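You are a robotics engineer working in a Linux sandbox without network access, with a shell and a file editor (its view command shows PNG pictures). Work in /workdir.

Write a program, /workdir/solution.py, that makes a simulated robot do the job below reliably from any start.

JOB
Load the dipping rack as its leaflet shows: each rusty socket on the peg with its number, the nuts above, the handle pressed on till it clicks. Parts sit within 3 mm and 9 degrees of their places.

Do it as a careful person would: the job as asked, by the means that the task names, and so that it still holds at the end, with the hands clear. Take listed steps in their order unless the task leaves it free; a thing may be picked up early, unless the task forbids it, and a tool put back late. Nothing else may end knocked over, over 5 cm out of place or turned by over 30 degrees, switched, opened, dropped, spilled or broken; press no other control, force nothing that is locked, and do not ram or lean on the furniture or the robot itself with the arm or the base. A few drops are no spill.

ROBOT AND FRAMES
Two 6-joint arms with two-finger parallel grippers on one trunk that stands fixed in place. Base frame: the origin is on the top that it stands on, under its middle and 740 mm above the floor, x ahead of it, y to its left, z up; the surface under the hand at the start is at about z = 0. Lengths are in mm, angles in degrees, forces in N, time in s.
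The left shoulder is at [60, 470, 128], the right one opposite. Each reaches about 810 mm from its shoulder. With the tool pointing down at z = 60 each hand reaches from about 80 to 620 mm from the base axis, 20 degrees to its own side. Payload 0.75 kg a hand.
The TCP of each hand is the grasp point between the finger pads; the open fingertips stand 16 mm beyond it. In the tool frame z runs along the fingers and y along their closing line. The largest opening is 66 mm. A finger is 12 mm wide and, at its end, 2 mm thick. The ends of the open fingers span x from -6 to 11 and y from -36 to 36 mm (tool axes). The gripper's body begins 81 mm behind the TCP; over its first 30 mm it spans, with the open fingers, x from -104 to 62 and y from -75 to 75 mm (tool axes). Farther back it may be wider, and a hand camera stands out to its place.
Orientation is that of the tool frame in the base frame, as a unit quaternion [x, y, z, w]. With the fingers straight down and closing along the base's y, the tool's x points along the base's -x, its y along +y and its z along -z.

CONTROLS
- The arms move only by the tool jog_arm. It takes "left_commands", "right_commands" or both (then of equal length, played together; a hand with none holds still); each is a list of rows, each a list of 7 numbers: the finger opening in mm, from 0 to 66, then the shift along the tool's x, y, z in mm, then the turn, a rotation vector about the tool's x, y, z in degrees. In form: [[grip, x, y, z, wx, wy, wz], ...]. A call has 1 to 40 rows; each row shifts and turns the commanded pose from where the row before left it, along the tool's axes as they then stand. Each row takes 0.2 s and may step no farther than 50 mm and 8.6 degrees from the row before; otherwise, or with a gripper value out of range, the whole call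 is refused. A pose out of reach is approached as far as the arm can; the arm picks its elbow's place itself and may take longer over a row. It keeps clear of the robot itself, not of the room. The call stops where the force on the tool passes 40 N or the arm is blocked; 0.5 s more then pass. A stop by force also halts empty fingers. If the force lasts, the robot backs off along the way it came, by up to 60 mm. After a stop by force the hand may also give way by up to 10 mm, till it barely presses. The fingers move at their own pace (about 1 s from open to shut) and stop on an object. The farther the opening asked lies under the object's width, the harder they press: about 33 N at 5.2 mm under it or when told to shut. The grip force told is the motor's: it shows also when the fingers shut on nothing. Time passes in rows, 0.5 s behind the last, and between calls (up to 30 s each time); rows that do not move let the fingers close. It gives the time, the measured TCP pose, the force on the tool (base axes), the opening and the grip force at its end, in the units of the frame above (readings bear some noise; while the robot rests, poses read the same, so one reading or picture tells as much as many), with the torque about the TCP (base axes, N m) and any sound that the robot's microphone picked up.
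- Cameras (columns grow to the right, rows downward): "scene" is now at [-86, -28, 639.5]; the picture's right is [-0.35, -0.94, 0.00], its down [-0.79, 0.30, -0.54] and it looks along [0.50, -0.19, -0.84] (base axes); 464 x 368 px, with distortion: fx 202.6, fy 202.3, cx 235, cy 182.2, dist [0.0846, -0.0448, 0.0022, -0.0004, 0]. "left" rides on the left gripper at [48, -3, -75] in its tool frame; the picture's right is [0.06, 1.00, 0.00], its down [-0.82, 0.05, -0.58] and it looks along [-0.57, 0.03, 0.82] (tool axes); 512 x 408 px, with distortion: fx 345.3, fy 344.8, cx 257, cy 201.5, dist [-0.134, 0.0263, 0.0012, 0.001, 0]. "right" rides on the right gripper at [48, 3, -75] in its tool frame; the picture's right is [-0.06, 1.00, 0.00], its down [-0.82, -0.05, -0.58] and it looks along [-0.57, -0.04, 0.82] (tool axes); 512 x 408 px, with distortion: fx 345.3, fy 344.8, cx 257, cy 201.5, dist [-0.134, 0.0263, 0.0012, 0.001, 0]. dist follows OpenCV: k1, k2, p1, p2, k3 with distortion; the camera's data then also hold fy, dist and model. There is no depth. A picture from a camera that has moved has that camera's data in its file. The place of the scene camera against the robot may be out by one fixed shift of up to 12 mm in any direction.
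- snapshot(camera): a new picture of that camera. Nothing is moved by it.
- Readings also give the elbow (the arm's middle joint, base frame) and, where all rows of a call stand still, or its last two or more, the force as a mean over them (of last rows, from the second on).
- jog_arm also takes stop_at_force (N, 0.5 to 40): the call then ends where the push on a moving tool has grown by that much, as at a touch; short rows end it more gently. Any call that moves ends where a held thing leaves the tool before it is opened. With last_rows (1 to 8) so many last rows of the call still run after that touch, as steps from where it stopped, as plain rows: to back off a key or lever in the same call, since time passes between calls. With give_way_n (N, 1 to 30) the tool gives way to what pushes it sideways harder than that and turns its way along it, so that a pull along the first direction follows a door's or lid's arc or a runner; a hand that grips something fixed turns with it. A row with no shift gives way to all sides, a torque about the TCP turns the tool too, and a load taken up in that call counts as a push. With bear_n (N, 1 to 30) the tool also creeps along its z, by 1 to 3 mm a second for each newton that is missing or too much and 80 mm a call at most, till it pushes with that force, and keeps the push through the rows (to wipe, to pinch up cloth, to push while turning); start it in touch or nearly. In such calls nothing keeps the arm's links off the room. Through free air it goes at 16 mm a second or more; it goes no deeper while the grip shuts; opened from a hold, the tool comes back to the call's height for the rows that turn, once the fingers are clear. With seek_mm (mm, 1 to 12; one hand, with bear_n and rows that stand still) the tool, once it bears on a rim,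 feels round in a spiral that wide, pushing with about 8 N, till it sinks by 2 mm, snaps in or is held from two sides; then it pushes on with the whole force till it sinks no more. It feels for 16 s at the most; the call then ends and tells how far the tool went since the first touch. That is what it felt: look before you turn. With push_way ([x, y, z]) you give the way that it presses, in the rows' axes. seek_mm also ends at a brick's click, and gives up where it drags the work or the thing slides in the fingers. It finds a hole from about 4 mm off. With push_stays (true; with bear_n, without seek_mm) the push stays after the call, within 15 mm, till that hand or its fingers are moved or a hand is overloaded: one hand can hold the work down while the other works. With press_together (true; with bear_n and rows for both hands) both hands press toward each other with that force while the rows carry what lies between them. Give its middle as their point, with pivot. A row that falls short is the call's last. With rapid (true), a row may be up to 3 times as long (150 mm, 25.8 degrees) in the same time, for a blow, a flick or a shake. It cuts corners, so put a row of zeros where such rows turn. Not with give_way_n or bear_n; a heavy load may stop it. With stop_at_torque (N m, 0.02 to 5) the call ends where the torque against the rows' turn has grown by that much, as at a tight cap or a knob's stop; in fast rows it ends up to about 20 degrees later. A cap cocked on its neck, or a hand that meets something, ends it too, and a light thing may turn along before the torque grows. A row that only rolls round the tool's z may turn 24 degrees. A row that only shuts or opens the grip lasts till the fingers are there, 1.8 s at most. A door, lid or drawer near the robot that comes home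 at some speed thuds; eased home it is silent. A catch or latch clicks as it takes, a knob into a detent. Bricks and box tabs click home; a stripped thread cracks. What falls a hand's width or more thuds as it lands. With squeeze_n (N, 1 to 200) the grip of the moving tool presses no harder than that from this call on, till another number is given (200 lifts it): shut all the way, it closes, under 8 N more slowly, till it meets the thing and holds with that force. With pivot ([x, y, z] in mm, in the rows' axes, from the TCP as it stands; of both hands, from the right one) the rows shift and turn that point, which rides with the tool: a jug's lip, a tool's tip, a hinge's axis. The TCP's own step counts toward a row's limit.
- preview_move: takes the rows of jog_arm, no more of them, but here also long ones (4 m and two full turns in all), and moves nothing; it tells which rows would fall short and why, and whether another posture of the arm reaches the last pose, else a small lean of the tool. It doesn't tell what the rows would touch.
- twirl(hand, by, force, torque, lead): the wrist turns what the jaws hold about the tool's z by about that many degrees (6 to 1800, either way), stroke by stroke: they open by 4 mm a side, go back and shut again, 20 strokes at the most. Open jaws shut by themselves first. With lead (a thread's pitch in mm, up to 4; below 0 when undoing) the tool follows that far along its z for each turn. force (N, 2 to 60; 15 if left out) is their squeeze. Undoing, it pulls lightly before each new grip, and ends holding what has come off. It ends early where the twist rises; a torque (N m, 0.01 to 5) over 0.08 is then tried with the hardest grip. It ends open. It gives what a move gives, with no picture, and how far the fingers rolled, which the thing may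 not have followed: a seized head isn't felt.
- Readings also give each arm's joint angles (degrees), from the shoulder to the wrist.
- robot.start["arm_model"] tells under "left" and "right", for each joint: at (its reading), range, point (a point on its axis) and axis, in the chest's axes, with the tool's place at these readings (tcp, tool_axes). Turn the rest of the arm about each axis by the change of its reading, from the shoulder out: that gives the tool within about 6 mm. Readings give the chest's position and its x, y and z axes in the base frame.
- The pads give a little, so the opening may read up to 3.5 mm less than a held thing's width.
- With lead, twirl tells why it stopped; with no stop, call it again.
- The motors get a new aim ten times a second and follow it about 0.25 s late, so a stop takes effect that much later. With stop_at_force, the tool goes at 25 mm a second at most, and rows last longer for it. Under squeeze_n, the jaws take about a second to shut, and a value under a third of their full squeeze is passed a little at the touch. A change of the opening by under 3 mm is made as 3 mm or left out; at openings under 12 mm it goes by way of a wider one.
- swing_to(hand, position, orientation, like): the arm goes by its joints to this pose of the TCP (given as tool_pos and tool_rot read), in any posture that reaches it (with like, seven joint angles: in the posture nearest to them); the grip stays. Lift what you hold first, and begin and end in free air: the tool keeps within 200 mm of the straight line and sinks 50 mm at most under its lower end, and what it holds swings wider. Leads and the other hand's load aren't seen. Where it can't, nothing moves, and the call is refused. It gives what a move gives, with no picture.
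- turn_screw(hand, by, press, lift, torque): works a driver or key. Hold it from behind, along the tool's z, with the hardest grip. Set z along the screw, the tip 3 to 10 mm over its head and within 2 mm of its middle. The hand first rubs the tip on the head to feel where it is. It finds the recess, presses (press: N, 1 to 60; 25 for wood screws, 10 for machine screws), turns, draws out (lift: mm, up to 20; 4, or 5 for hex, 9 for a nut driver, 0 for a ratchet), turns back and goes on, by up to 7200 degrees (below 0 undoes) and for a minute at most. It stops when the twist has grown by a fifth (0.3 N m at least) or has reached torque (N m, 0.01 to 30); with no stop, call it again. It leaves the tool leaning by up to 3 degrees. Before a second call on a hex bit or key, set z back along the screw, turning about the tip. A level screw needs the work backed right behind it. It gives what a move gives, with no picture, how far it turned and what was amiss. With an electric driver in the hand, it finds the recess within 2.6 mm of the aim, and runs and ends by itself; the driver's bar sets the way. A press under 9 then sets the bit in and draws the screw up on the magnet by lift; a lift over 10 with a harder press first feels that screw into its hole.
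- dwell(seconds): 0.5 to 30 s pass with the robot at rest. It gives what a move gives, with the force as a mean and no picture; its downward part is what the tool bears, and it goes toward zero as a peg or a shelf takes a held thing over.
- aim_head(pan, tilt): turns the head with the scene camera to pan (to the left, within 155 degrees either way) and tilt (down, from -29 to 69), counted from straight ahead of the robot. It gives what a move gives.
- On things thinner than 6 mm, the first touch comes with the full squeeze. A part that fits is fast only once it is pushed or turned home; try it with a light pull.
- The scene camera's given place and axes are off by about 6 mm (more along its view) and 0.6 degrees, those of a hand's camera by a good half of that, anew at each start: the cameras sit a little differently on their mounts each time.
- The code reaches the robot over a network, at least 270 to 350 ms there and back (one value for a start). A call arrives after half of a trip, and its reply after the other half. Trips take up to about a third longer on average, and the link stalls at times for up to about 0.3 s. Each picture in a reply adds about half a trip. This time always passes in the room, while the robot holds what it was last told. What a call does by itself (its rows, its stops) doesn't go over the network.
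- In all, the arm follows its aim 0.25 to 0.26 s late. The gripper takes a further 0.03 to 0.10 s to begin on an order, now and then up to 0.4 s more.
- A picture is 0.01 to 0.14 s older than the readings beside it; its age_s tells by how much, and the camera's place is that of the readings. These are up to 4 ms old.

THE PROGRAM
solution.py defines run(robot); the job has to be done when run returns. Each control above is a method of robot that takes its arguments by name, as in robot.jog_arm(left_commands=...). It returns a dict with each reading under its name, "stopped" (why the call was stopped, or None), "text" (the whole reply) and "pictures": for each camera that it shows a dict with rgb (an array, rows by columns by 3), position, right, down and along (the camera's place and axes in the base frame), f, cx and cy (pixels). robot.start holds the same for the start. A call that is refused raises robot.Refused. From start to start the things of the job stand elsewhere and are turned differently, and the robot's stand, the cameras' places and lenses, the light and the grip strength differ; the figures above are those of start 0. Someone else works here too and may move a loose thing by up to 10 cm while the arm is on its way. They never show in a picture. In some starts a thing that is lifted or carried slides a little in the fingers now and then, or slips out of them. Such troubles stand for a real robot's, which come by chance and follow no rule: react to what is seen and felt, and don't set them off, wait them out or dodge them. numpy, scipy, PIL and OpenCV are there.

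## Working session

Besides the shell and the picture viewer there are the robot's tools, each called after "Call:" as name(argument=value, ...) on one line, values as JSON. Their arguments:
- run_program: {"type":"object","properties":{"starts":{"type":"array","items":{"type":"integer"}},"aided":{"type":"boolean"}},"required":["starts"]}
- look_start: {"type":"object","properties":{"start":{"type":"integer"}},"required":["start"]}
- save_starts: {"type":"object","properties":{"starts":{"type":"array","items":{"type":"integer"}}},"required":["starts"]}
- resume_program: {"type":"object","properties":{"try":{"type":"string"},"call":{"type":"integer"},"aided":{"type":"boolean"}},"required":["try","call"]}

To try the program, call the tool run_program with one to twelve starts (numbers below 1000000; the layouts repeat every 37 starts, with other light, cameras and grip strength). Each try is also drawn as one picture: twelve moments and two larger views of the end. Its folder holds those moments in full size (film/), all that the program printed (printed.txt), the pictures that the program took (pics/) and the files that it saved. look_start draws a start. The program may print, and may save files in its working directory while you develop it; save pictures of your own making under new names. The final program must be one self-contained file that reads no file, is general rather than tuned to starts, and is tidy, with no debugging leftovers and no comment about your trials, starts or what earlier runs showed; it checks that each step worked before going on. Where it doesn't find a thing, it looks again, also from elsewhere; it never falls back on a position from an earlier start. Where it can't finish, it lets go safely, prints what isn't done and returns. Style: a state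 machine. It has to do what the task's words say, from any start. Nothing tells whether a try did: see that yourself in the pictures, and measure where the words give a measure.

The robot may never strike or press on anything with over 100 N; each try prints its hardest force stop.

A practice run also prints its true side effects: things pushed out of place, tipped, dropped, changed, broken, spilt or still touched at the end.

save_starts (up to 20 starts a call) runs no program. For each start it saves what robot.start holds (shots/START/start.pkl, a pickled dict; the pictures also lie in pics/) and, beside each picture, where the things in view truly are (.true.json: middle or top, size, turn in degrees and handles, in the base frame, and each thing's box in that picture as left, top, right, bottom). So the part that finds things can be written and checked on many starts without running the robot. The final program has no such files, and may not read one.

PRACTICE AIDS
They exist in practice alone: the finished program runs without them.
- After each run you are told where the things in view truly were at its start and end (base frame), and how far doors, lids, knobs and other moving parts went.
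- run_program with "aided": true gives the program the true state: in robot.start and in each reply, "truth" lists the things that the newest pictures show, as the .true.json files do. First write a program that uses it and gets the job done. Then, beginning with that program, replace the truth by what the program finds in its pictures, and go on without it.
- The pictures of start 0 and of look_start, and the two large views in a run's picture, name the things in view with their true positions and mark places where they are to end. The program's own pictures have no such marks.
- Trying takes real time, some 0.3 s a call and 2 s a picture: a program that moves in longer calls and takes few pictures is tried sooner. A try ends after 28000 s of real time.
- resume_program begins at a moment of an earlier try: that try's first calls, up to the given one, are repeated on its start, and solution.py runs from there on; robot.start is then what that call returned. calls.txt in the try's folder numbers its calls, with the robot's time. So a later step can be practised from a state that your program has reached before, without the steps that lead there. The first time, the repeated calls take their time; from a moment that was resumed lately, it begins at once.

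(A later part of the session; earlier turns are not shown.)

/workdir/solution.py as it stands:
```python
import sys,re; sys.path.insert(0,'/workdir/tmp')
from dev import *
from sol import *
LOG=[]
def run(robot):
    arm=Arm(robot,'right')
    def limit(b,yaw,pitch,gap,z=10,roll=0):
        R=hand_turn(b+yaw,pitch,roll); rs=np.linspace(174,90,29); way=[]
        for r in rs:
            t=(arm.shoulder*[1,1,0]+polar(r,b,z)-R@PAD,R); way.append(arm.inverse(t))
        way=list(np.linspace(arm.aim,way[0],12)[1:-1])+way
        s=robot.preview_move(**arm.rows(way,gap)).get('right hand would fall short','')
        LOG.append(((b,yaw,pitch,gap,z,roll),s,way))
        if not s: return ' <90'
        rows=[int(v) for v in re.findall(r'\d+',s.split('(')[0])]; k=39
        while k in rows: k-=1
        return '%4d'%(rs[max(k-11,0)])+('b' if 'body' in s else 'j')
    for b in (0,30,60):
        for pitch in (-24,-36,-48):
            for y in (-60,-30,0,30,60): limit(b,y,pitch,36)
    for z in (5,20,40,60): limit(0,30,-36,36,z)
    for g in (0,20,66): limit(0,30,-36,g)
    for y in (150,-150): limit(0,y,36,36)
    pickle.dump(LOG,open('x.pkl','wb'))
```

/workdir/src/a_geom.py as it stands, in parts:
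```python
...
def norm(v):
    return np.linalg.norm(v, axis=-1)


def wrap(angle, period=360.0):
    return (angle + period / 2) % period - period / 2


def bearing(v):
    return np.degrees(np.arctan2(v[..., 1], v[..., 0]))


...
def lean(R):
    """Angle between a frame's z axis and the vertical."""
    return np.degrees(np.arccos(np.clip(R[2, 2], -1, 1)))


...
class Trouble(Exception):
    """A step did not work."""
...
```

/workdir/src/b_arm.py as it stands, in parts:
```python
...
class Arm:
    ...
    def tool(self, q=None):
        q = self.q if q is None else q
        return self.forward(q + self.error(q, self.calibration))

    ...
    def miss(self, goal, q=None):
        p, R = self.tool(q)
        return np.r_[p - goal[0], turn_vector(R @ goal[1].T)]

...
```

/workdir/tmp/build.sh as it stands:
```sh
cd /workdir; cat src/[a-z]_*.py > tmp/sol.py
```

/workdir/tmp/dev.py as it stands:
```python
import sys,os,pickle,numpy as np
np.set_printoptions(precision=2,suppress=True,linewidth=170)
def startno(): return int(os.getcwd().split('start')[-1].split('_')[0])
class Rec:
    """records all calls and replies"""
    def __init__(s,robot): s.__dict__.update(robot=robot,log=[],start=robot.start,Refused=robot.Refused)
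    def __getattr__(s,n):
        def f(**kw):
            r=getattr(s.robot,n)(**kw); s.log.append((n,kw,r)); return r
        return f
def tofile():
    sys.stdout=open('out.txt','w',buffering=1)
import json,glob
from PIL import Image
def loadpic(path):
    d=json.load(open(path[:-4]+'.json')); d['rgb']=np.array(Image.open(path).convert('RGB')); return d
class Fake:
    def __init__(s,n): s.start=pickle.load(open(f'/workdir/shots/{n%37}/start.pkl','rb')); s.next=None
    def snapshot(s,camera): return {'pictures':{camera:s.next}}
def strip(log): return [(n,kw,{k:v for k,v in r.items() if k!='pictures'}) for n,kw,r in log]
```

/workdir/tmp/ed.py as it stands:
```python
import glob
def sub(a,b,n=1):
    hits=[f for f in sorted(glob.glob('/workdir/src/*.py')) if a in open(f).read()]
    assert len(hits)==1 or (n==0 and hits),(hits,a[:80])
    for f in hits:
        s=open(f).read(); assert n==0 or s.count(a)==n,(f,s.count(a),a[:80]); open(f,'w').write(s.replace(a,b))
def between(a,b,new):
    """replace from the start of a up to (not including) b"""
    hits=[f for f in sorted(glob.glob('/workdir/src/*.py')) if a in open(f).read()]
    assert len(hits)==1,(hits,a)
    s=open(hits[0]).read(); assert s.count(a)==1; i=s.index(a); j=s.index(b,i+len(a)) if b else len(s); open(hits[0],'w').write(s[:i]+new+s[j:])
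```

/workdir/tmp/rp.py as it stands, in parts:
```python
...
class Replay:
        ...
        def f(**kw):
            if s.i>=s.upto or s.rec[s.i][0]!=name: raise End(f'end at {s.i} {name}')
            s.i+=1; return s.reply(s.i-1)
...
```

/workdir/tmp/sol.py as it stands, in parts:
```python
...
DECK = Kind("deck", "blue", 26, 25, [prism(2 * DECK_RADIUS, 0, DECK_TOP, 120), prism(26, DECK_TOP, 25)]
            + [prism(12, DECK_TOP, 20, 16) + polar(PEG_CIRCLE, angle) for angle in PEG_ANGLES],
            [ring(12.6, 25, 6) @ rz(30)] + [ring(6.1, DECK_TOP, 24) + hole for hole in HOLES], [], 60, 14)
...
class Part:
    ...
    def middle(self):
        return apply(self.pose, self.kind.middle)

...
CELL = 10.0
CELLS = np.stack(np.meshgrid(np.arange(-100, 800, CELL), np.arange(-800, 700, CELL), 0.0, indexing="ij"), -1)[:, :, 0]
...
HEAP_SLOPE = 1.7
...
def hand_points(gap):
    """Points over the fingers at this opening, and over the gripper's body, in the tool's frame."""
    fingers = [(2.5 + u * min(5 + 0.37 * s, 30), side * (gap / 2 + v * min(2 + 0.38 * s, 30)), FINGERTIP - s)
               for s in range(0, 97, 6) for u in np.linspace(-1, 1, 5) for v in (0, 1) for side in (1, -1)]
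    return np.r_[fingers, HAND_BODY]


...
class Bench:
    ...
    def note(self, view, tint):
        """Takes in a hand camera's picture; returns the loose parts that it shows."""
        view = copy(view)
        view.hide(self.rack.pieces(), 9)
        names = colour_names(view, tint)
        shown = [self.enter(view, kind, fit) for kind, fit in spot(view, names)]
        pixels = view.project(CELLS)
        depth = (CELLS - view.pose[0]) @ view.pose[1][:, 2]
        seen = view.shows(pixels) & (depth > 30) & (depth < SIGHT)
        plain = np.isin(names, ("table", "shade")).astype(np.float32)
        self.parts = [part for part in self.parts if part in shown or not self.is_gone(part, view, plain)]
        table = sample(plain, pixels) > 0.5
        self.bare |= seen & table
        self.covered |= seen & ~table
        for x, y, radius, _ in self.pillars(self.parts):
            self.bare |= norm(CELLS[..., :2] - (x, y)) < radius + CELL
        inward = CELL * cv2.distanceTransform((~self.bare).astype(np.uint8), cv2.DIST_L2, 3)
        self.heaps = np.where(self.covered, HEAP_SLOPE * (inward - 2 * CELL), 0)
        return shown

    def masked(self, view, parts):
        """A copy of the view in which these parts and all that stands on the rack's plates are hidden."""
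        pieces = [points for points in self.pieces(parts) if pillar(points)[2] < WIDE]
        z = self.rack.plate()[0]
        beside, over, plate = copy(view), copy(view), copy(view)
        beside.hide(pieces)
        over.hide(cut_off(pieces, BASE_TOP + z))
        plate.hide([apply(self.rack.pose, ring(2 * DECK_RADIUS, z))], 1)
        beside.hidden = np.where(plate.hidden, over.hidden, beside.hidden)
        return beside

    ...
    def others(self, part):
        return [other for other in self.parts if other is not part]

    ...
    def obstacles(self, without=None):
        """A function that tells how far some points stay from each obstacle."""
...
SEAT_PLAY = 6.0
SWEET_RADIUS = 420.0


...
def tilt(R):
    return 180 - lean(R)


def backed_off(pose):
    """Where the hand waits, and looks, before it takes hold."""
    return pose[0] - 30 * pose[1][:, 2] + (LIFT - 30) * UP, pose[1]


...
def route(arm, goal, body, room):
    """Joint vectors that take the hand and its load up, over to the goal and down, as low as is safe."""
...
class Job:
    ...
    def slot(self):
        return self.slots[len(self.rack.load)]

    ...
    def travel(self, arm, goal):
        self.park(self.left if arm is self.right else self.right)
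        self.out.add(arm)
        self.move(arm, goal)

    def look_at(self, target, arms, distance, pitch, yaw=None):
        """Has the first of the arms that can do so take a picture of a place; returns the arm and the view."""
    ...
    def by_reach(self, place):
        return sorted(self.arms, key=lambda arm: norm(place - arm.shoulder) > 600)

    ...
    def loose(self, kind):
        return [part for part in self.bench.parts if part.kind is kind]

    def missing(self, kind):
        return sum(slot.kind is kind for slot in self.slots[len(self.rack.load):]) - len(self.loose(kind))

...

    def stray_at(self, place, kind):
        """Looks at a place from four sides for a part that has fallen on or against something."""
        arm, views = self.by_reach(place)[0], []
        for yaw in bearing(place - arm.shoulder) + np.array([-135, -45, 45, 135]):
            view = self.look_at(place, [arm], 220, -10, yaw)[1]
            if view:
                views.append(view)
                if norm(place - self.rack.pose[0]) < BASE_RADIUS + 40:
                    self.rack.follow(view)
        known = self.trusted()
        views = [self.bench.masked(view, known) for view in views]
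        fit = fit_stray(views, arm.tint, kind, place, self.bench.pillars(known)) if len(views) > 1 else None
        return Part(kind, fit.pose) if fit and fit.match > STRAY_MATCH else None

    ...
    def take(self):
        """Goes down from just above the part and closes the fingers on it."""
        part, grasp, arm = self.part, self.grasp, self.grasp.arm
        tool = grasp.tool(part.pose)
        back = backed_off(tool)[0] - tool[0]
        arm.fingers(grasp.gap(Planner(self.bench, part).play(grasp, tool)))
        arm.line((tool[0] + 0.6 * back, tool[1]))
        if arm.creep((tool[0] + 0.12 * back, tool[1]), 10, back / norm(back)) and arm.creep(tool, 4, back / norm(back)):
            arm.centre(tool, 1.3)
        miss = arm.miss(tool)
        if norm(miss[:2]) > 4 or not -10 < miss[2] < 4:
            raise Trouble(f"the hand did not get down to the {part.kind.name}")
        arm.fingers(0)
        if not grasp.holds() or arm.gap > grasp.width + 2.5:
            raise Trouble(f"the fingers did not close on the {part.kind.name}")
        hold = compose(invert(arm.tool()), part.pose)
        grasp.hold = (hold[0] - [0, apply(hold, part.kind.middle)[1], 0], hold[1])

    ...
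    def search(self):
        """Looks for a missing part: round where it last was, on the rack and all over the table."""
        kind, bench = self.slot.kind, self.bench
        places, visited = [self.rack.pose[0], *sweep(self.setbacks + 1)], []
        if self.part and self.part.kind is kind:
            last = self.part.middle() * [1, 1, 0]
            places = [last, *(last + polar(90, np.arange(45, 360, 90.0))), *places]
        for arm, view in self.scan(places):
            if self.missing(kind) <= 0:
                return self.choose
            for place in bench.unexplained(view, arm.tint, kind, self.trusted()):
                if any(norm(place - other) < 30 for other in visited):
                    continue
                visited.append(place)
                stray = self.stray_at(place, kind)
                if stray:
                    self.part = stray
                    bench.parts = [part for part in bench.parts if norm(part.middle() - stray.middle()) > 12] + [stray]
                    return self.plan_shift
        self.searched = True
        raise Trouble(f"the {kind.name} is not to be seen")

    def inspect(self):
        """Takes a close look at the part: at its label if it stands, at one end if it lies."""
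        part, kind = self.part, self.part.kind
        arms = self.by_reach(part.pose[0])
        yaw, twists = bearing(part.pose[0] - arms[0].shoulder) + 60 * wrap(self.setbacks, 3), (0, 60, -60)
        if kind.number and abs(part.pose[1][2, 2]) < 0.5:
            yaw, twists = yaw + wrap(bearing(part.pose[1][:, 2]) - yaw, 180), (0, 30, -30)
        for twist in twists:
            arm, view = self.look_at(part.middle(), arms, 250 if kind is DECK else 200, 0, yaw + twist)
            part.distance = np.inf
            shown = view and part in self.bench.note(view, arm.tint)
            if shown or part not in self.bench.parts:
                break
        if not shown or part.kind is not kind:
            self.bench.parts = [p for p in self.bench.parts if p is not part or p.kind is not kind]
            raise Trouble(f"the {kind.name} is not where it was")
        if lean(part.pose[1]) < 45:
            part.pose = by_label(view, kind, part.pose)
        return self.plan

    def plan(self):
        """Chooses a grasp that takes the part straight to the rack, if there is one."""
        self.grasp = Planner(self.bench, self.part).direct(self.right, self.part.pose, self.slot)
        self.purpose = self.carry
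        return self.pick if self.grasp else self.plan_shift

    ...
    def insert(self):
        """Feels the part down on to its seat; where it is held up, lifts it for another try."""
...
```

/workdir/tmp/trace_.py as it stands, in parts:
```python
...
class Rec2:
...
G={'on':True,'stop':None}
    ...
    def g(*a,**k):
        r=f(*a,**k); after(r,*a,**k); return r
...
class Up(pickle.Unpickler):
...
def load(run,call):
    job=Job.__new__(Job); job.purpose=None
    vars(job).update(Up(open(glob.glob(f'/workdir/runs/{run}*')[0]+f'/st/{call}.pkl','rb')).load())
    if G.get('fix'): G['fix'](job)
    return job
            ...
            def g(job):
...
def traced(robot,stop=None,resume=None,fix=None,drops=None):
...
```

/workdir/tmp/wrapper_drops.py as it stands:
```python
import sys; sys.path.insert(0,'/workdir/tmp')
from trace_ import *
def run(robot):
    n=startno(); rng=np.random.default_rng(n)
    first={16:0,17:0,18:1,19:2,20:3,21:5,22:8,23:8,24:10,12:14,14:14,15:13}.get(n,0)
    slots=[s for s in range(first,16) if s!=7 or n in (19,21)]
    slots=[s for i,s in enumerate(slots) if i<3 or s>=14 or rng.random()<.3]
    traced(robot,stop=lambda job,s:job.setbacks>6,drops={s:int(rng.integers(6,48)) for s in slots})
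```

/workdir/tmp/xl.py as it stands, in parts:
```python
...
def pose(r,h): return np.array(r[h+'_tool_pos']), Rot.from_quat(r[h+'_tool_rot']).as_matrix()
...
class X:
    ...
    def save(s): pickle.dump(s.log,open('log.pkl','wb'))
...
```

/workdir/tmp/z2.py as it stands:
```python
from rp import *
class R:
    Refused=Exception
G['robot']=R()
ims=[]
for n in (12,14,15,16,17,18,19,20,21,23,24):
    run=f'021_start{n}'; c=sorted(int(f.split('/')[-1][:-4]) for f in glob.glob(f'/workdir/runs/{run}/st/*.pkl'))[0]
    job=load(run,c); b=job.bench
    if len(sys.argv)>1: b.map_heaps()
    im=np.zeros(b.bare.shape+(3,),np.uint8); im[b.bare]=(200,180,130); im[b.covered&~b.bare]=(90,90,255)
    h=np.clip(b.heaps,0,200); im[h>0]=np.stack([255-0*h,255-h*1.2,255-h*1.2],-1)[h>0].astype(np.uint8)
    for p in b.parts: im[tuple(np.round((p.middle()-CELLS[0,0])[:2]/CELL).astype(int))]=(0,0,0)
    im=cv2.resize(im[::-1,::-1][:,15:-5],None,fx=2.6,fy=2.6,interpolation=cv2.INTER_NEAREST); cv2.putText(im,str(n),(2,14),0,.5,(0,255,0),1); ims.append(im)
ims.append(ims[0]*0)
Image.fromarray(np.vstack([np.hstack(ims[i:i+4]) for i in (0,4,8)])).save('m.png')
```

View /workdir/tmp/m.png

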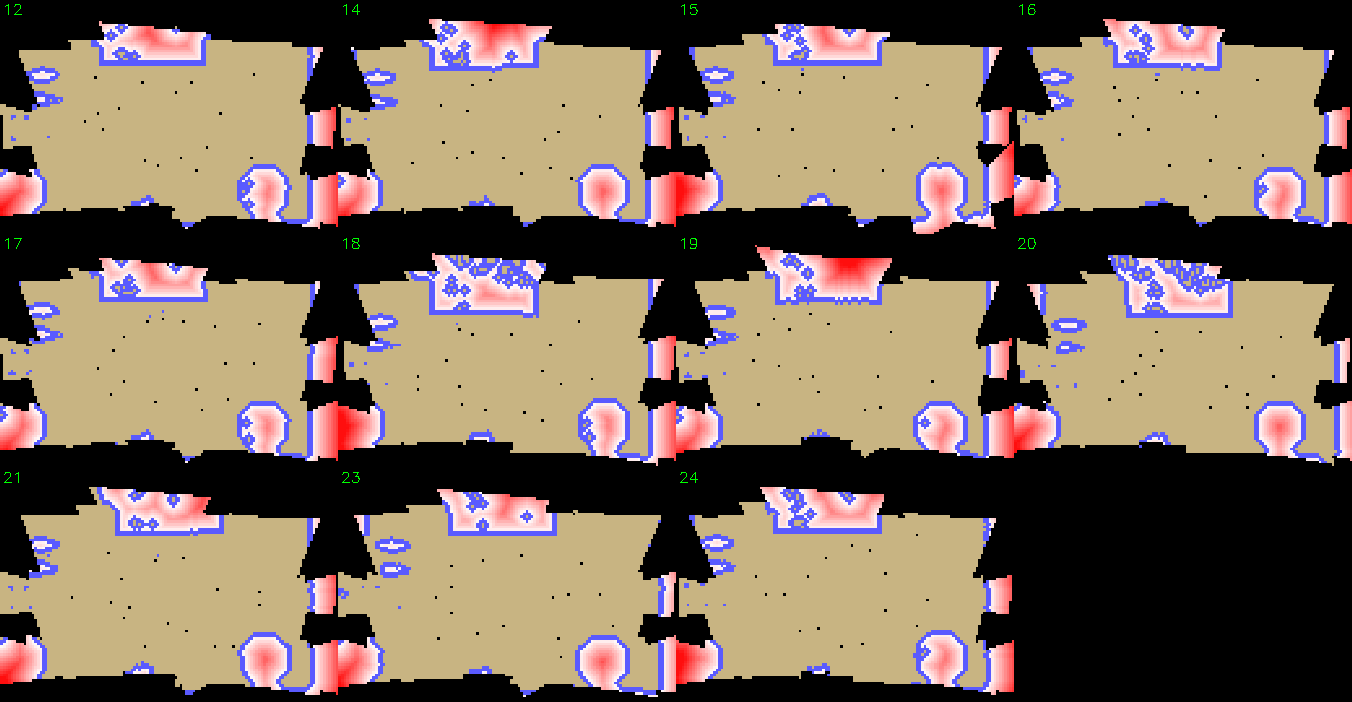

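```bash
cd /workdir/tmp; python - <<'E'
from ed import *
between('''        inward = CELL * cv2.distanceTransform((~self.bare)''','''    def masked(''','''        self.map_heaps()
        return shown

    def map_heaps(self):
        """Guesses the height of what covers the table; the leaflet leans back from a long, straight foot."""
        inward = CELL * cv2.distanceTransform((~self.bare).astype(np.uint8), cv2.DIST_L2, 3)
        foot = (self.covered & ~self.bare & (CELLS[..., 0] > SWEET_RADIUS)).astype(np.uint8)
        foot = cv2.erode(cv2.morphologyEx(foot, cv2.MORPH_CLOSE, np.ones((1, 7))), np.ones((1, 25)))
        behind = CELL * np.maximum.accumulate(cv2.dilate(foot, np.ones((1, 29)))).cumsum(0)
        self.heaps = HEAP_SLOPE * np.maximum((inward - 2 * CELL) * self.covered, np.minimum(behind - CELL, 160))

''')
sub('SWEET_RADIUS = 420.0\n','SWEET_RADIUS = 420.0\n')
sub('(CELLS[..., 0] > SWEET_RADIUS)','(CELLS[..., 0] > 400)')
sub('''        if norm(miss[:2]) > 4 or not -10 < miss[2] < 4:''','''        if norm(miss[:2]) > 4.5 or not -10 < miss[2] < min(part.kind.height / 3, 6.5):''')
sub('''        kind, bench = self.slot.kind, self.bench
        places, visited''','''        kind, bench = self.slot.kind, self.bench
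        for part in [part for part in bench.parts if self.missing(part.kind) < 0]:
            self.look_closely(part)
        if self.missing(kind) <= 0:
            return self.choose
        places, visited''')
between('''    def inspect(self):''','''        if lean(part.pose[1]) < 45:
            part.pose = by_label''','''    def inspect(self):
        """Makes sure of the part's kind and pose."""
        part, kind = self.part, self.part.kind
        view = self.look_closely(part)
        if not view or part.kind is not kind:
            raise Trouble(f"the {kind.name} is not where it was")
''')
sub('''    def stray_at(self, place, kind):''','''    def look_closely(self, part):
        """Measures a part from close by, a lying socket from one end; forgets it if no side shows it."""
        arms, axis = self.by_reach(part.pose[0]), part.pose[1][:, 2]
        yaw, twists = bearing(part.pose[0] - arms[0].shoulder) + 60 * wrap(self.setbacks, 3), (0, 60, -60)
        if part.kind.number and abs(axis[2]) < 0.5:
            yaw, twists = yaw + wrap(bearing(axis) - yaw, 180), (0, 30, -30)
        for twist in twists:
            if part in self.bench.parts:
                arm, view = self.look_at(part.middle(), arms, 250 if part.kind is DECK else 200, 0, yaw + twist)
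                part.distance = np.inf
                if view and part in self.bench.note(view, arm.tint):
                    return view
        self.bench.parts = self.bench.others(part)
        return None

    def stray_at(self, place, kind):''')
E
bash build.sh; python z2.py new; python - <<'E'
from PIL import Image
a=Image.open('/workdir/tmp/m.png'); a.resize((a.width*2//3,a.height*2//3)).save('/workdir/tmp/m.png')
E
```

```text
(no output)
```

View /workdir/tmp/m.png

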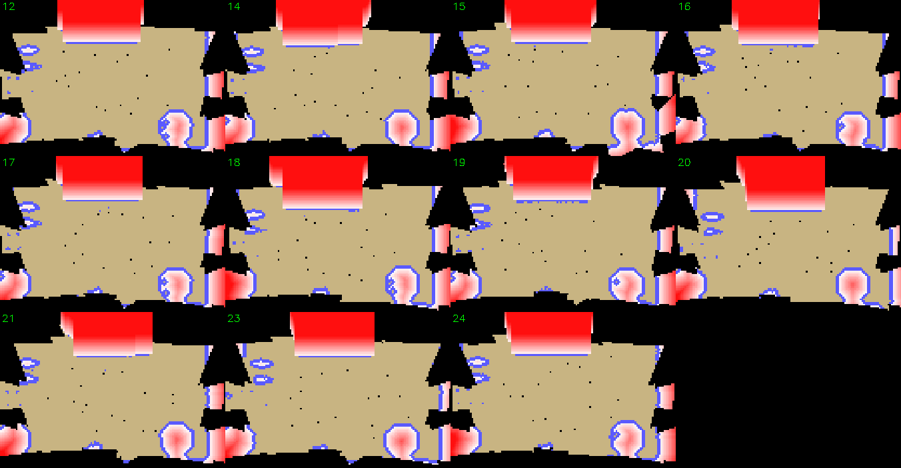

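```bash
cd /workdir/tmp; cat > z3.py <<'E'
from rp import *
class R:
    Refused=Exception
    def preview_move(s,**k): return {}
G['robot']=R()
runs=[f'021_start{n}' for n in range(12,25) if n not in(13,22)]+[os.path.basename(d) for d in sorted(glob.glob('/workdir/runs/018_*')) if int(d.split('start')[1])<12 or d.endswith('13')]
for run in runs[int(sys.argv[1])::2]:
    c=sorted(int(f.split('/')[-1][:-4]) for f in glob.glob(f'/workdir/runs/{run}/st/*.pkl'))[0]
    job=Job.__new__(Job); vars(job).update(Up(open(f'/workdir/runs/{run}/st/{c}.pkl','rb')).load()); b=job.bench; b.tried=[]; b.map_heaps(); job.holding=False; job.setbacks=0
    out=''; t=time.time()
    for slot in job.slots:
        ps_=job.loose(slot.kind)
        if ps_:
            job.part=part=min(ps_,key=lambda p:norm(p.middle()-job.rack.pose[0]))
            try:
                job.travel=lambda arm,pose:route(arm,pose,hand_points(66),b.obstacles())
                for a in job.arms: a.look=lambda:1
                assert job.look_at(part.middle(),job.by_reach(part.pose[0]),200,0)[1]
                s=job.plan(); s=s if s==job.pick else s(); g=job.grasp; T=g.tool(part.pose)
                job.travel(g.arm,backed_off(T))
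                out+=' '+('' if job.purpose==job.carry else g.arm.side[0].upper())+'%.0f'%tilt(T[1])
            except Trouble as e: out+=f' [{e} {part.pose[0].round()}]'
            b.parts.remove(part)
        else: out+=' -'
        job.rack.load.append(Part(slot.kind,slot.pose))
    print(run,out,'%.0fs'%(time.time()-t))
E
(python z3.py 0 > z3a.txt 2>&1 &  python z3.py 1 > z3b.txt 2>&1; wait); cat z3a.txt z3b.txt | cut -c1-200
```

```text
021_start12  0 L0 12 L0 L0 0 L0 0 0 0 0 0 R36 0 L0 R24 9s
021_start15  12 0 L0 12 L0 L12 L0 0 0 0 0 0 0 R36 L0 L0 8s
021_start17  - 0 L0 12 12 0 12 0 0 0 0 R24 0 0 L0 R0 7s
021_start19  0 L0 L0 L0 L0 L0 12 0 0 0 12 0 0 R24 L12 L0 11s
021_start21  L0 L0 12 L0 12 12 12 0 0 0 12 R36 0 12 0 L0 12s
021_start24  0 12 L0 12 12 - 12 0 0 0 0 0 R24 12 12 L0 7s
018_start1  L0 0 12 L0 L0 0 12 0 0 0 0 12 12 0 L12 R42 11s
018_start11  - 12 12 12 L0 12 L0 0 0 12 12 0 12 12 0 R12 8s
018_start2  12 L0 12 12 12 12 L0 0 0 0 0 12 0 0 0 L0 13s
018_start7  0 12 12 12 L12 0 L0 0 0 12 0 0 R36 R24 12 R42 9s
021_start14  12 L0 12 L0 12 L12 12 0 0 0 0 12 R36 0 L12 R0 9s
021_start16  0 0 L0 12 R24 L0 L0 0 0 0 0 R24 0 R24 L0 L0 10s
021_start18  L0 0 12 12 L0 L0 12 0 0 0 12 12 R24 0 0 L0 11s
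021_start20  0 12 L0 12 12 12 12 0 0 0 R24 R36 12 0 12 R0 7s
021_start23  0 12 L0 L0 12 - 12 0 0 0 12 R24 0 R36 L0 L12 10s
018_start0  L0 0 12 12 L0 L0 12 0 0 0 0 12 0 0 12 L0 8s
018_start10  L0 L0 L0 L0 12 12 L0 0 0 0 12 0 12 0 12 R0 9s
018_start13  0 0 L0 12 L0 0 L0 0 0 12 0 12 R24 0 12 R42 9s
018_start3  L0 0 12 12 12 L0 12 0 0 0 0 R24 12 12 L0 L0 8s
018_start9  L0 L0 12 12 12 12 12 0 0 0 12 12 R36 0 L12 L0 8s
```

```bash
cd /workdir; cat > tmp/wrapper.py <<'E'
import sys; sys.path.insert(0,'/workdir/tmp')
from trace_ import *
def run(robot):
    traced(robot)
E
cp tmp/wrapper.py solution.py
```

```text
(no output)
```

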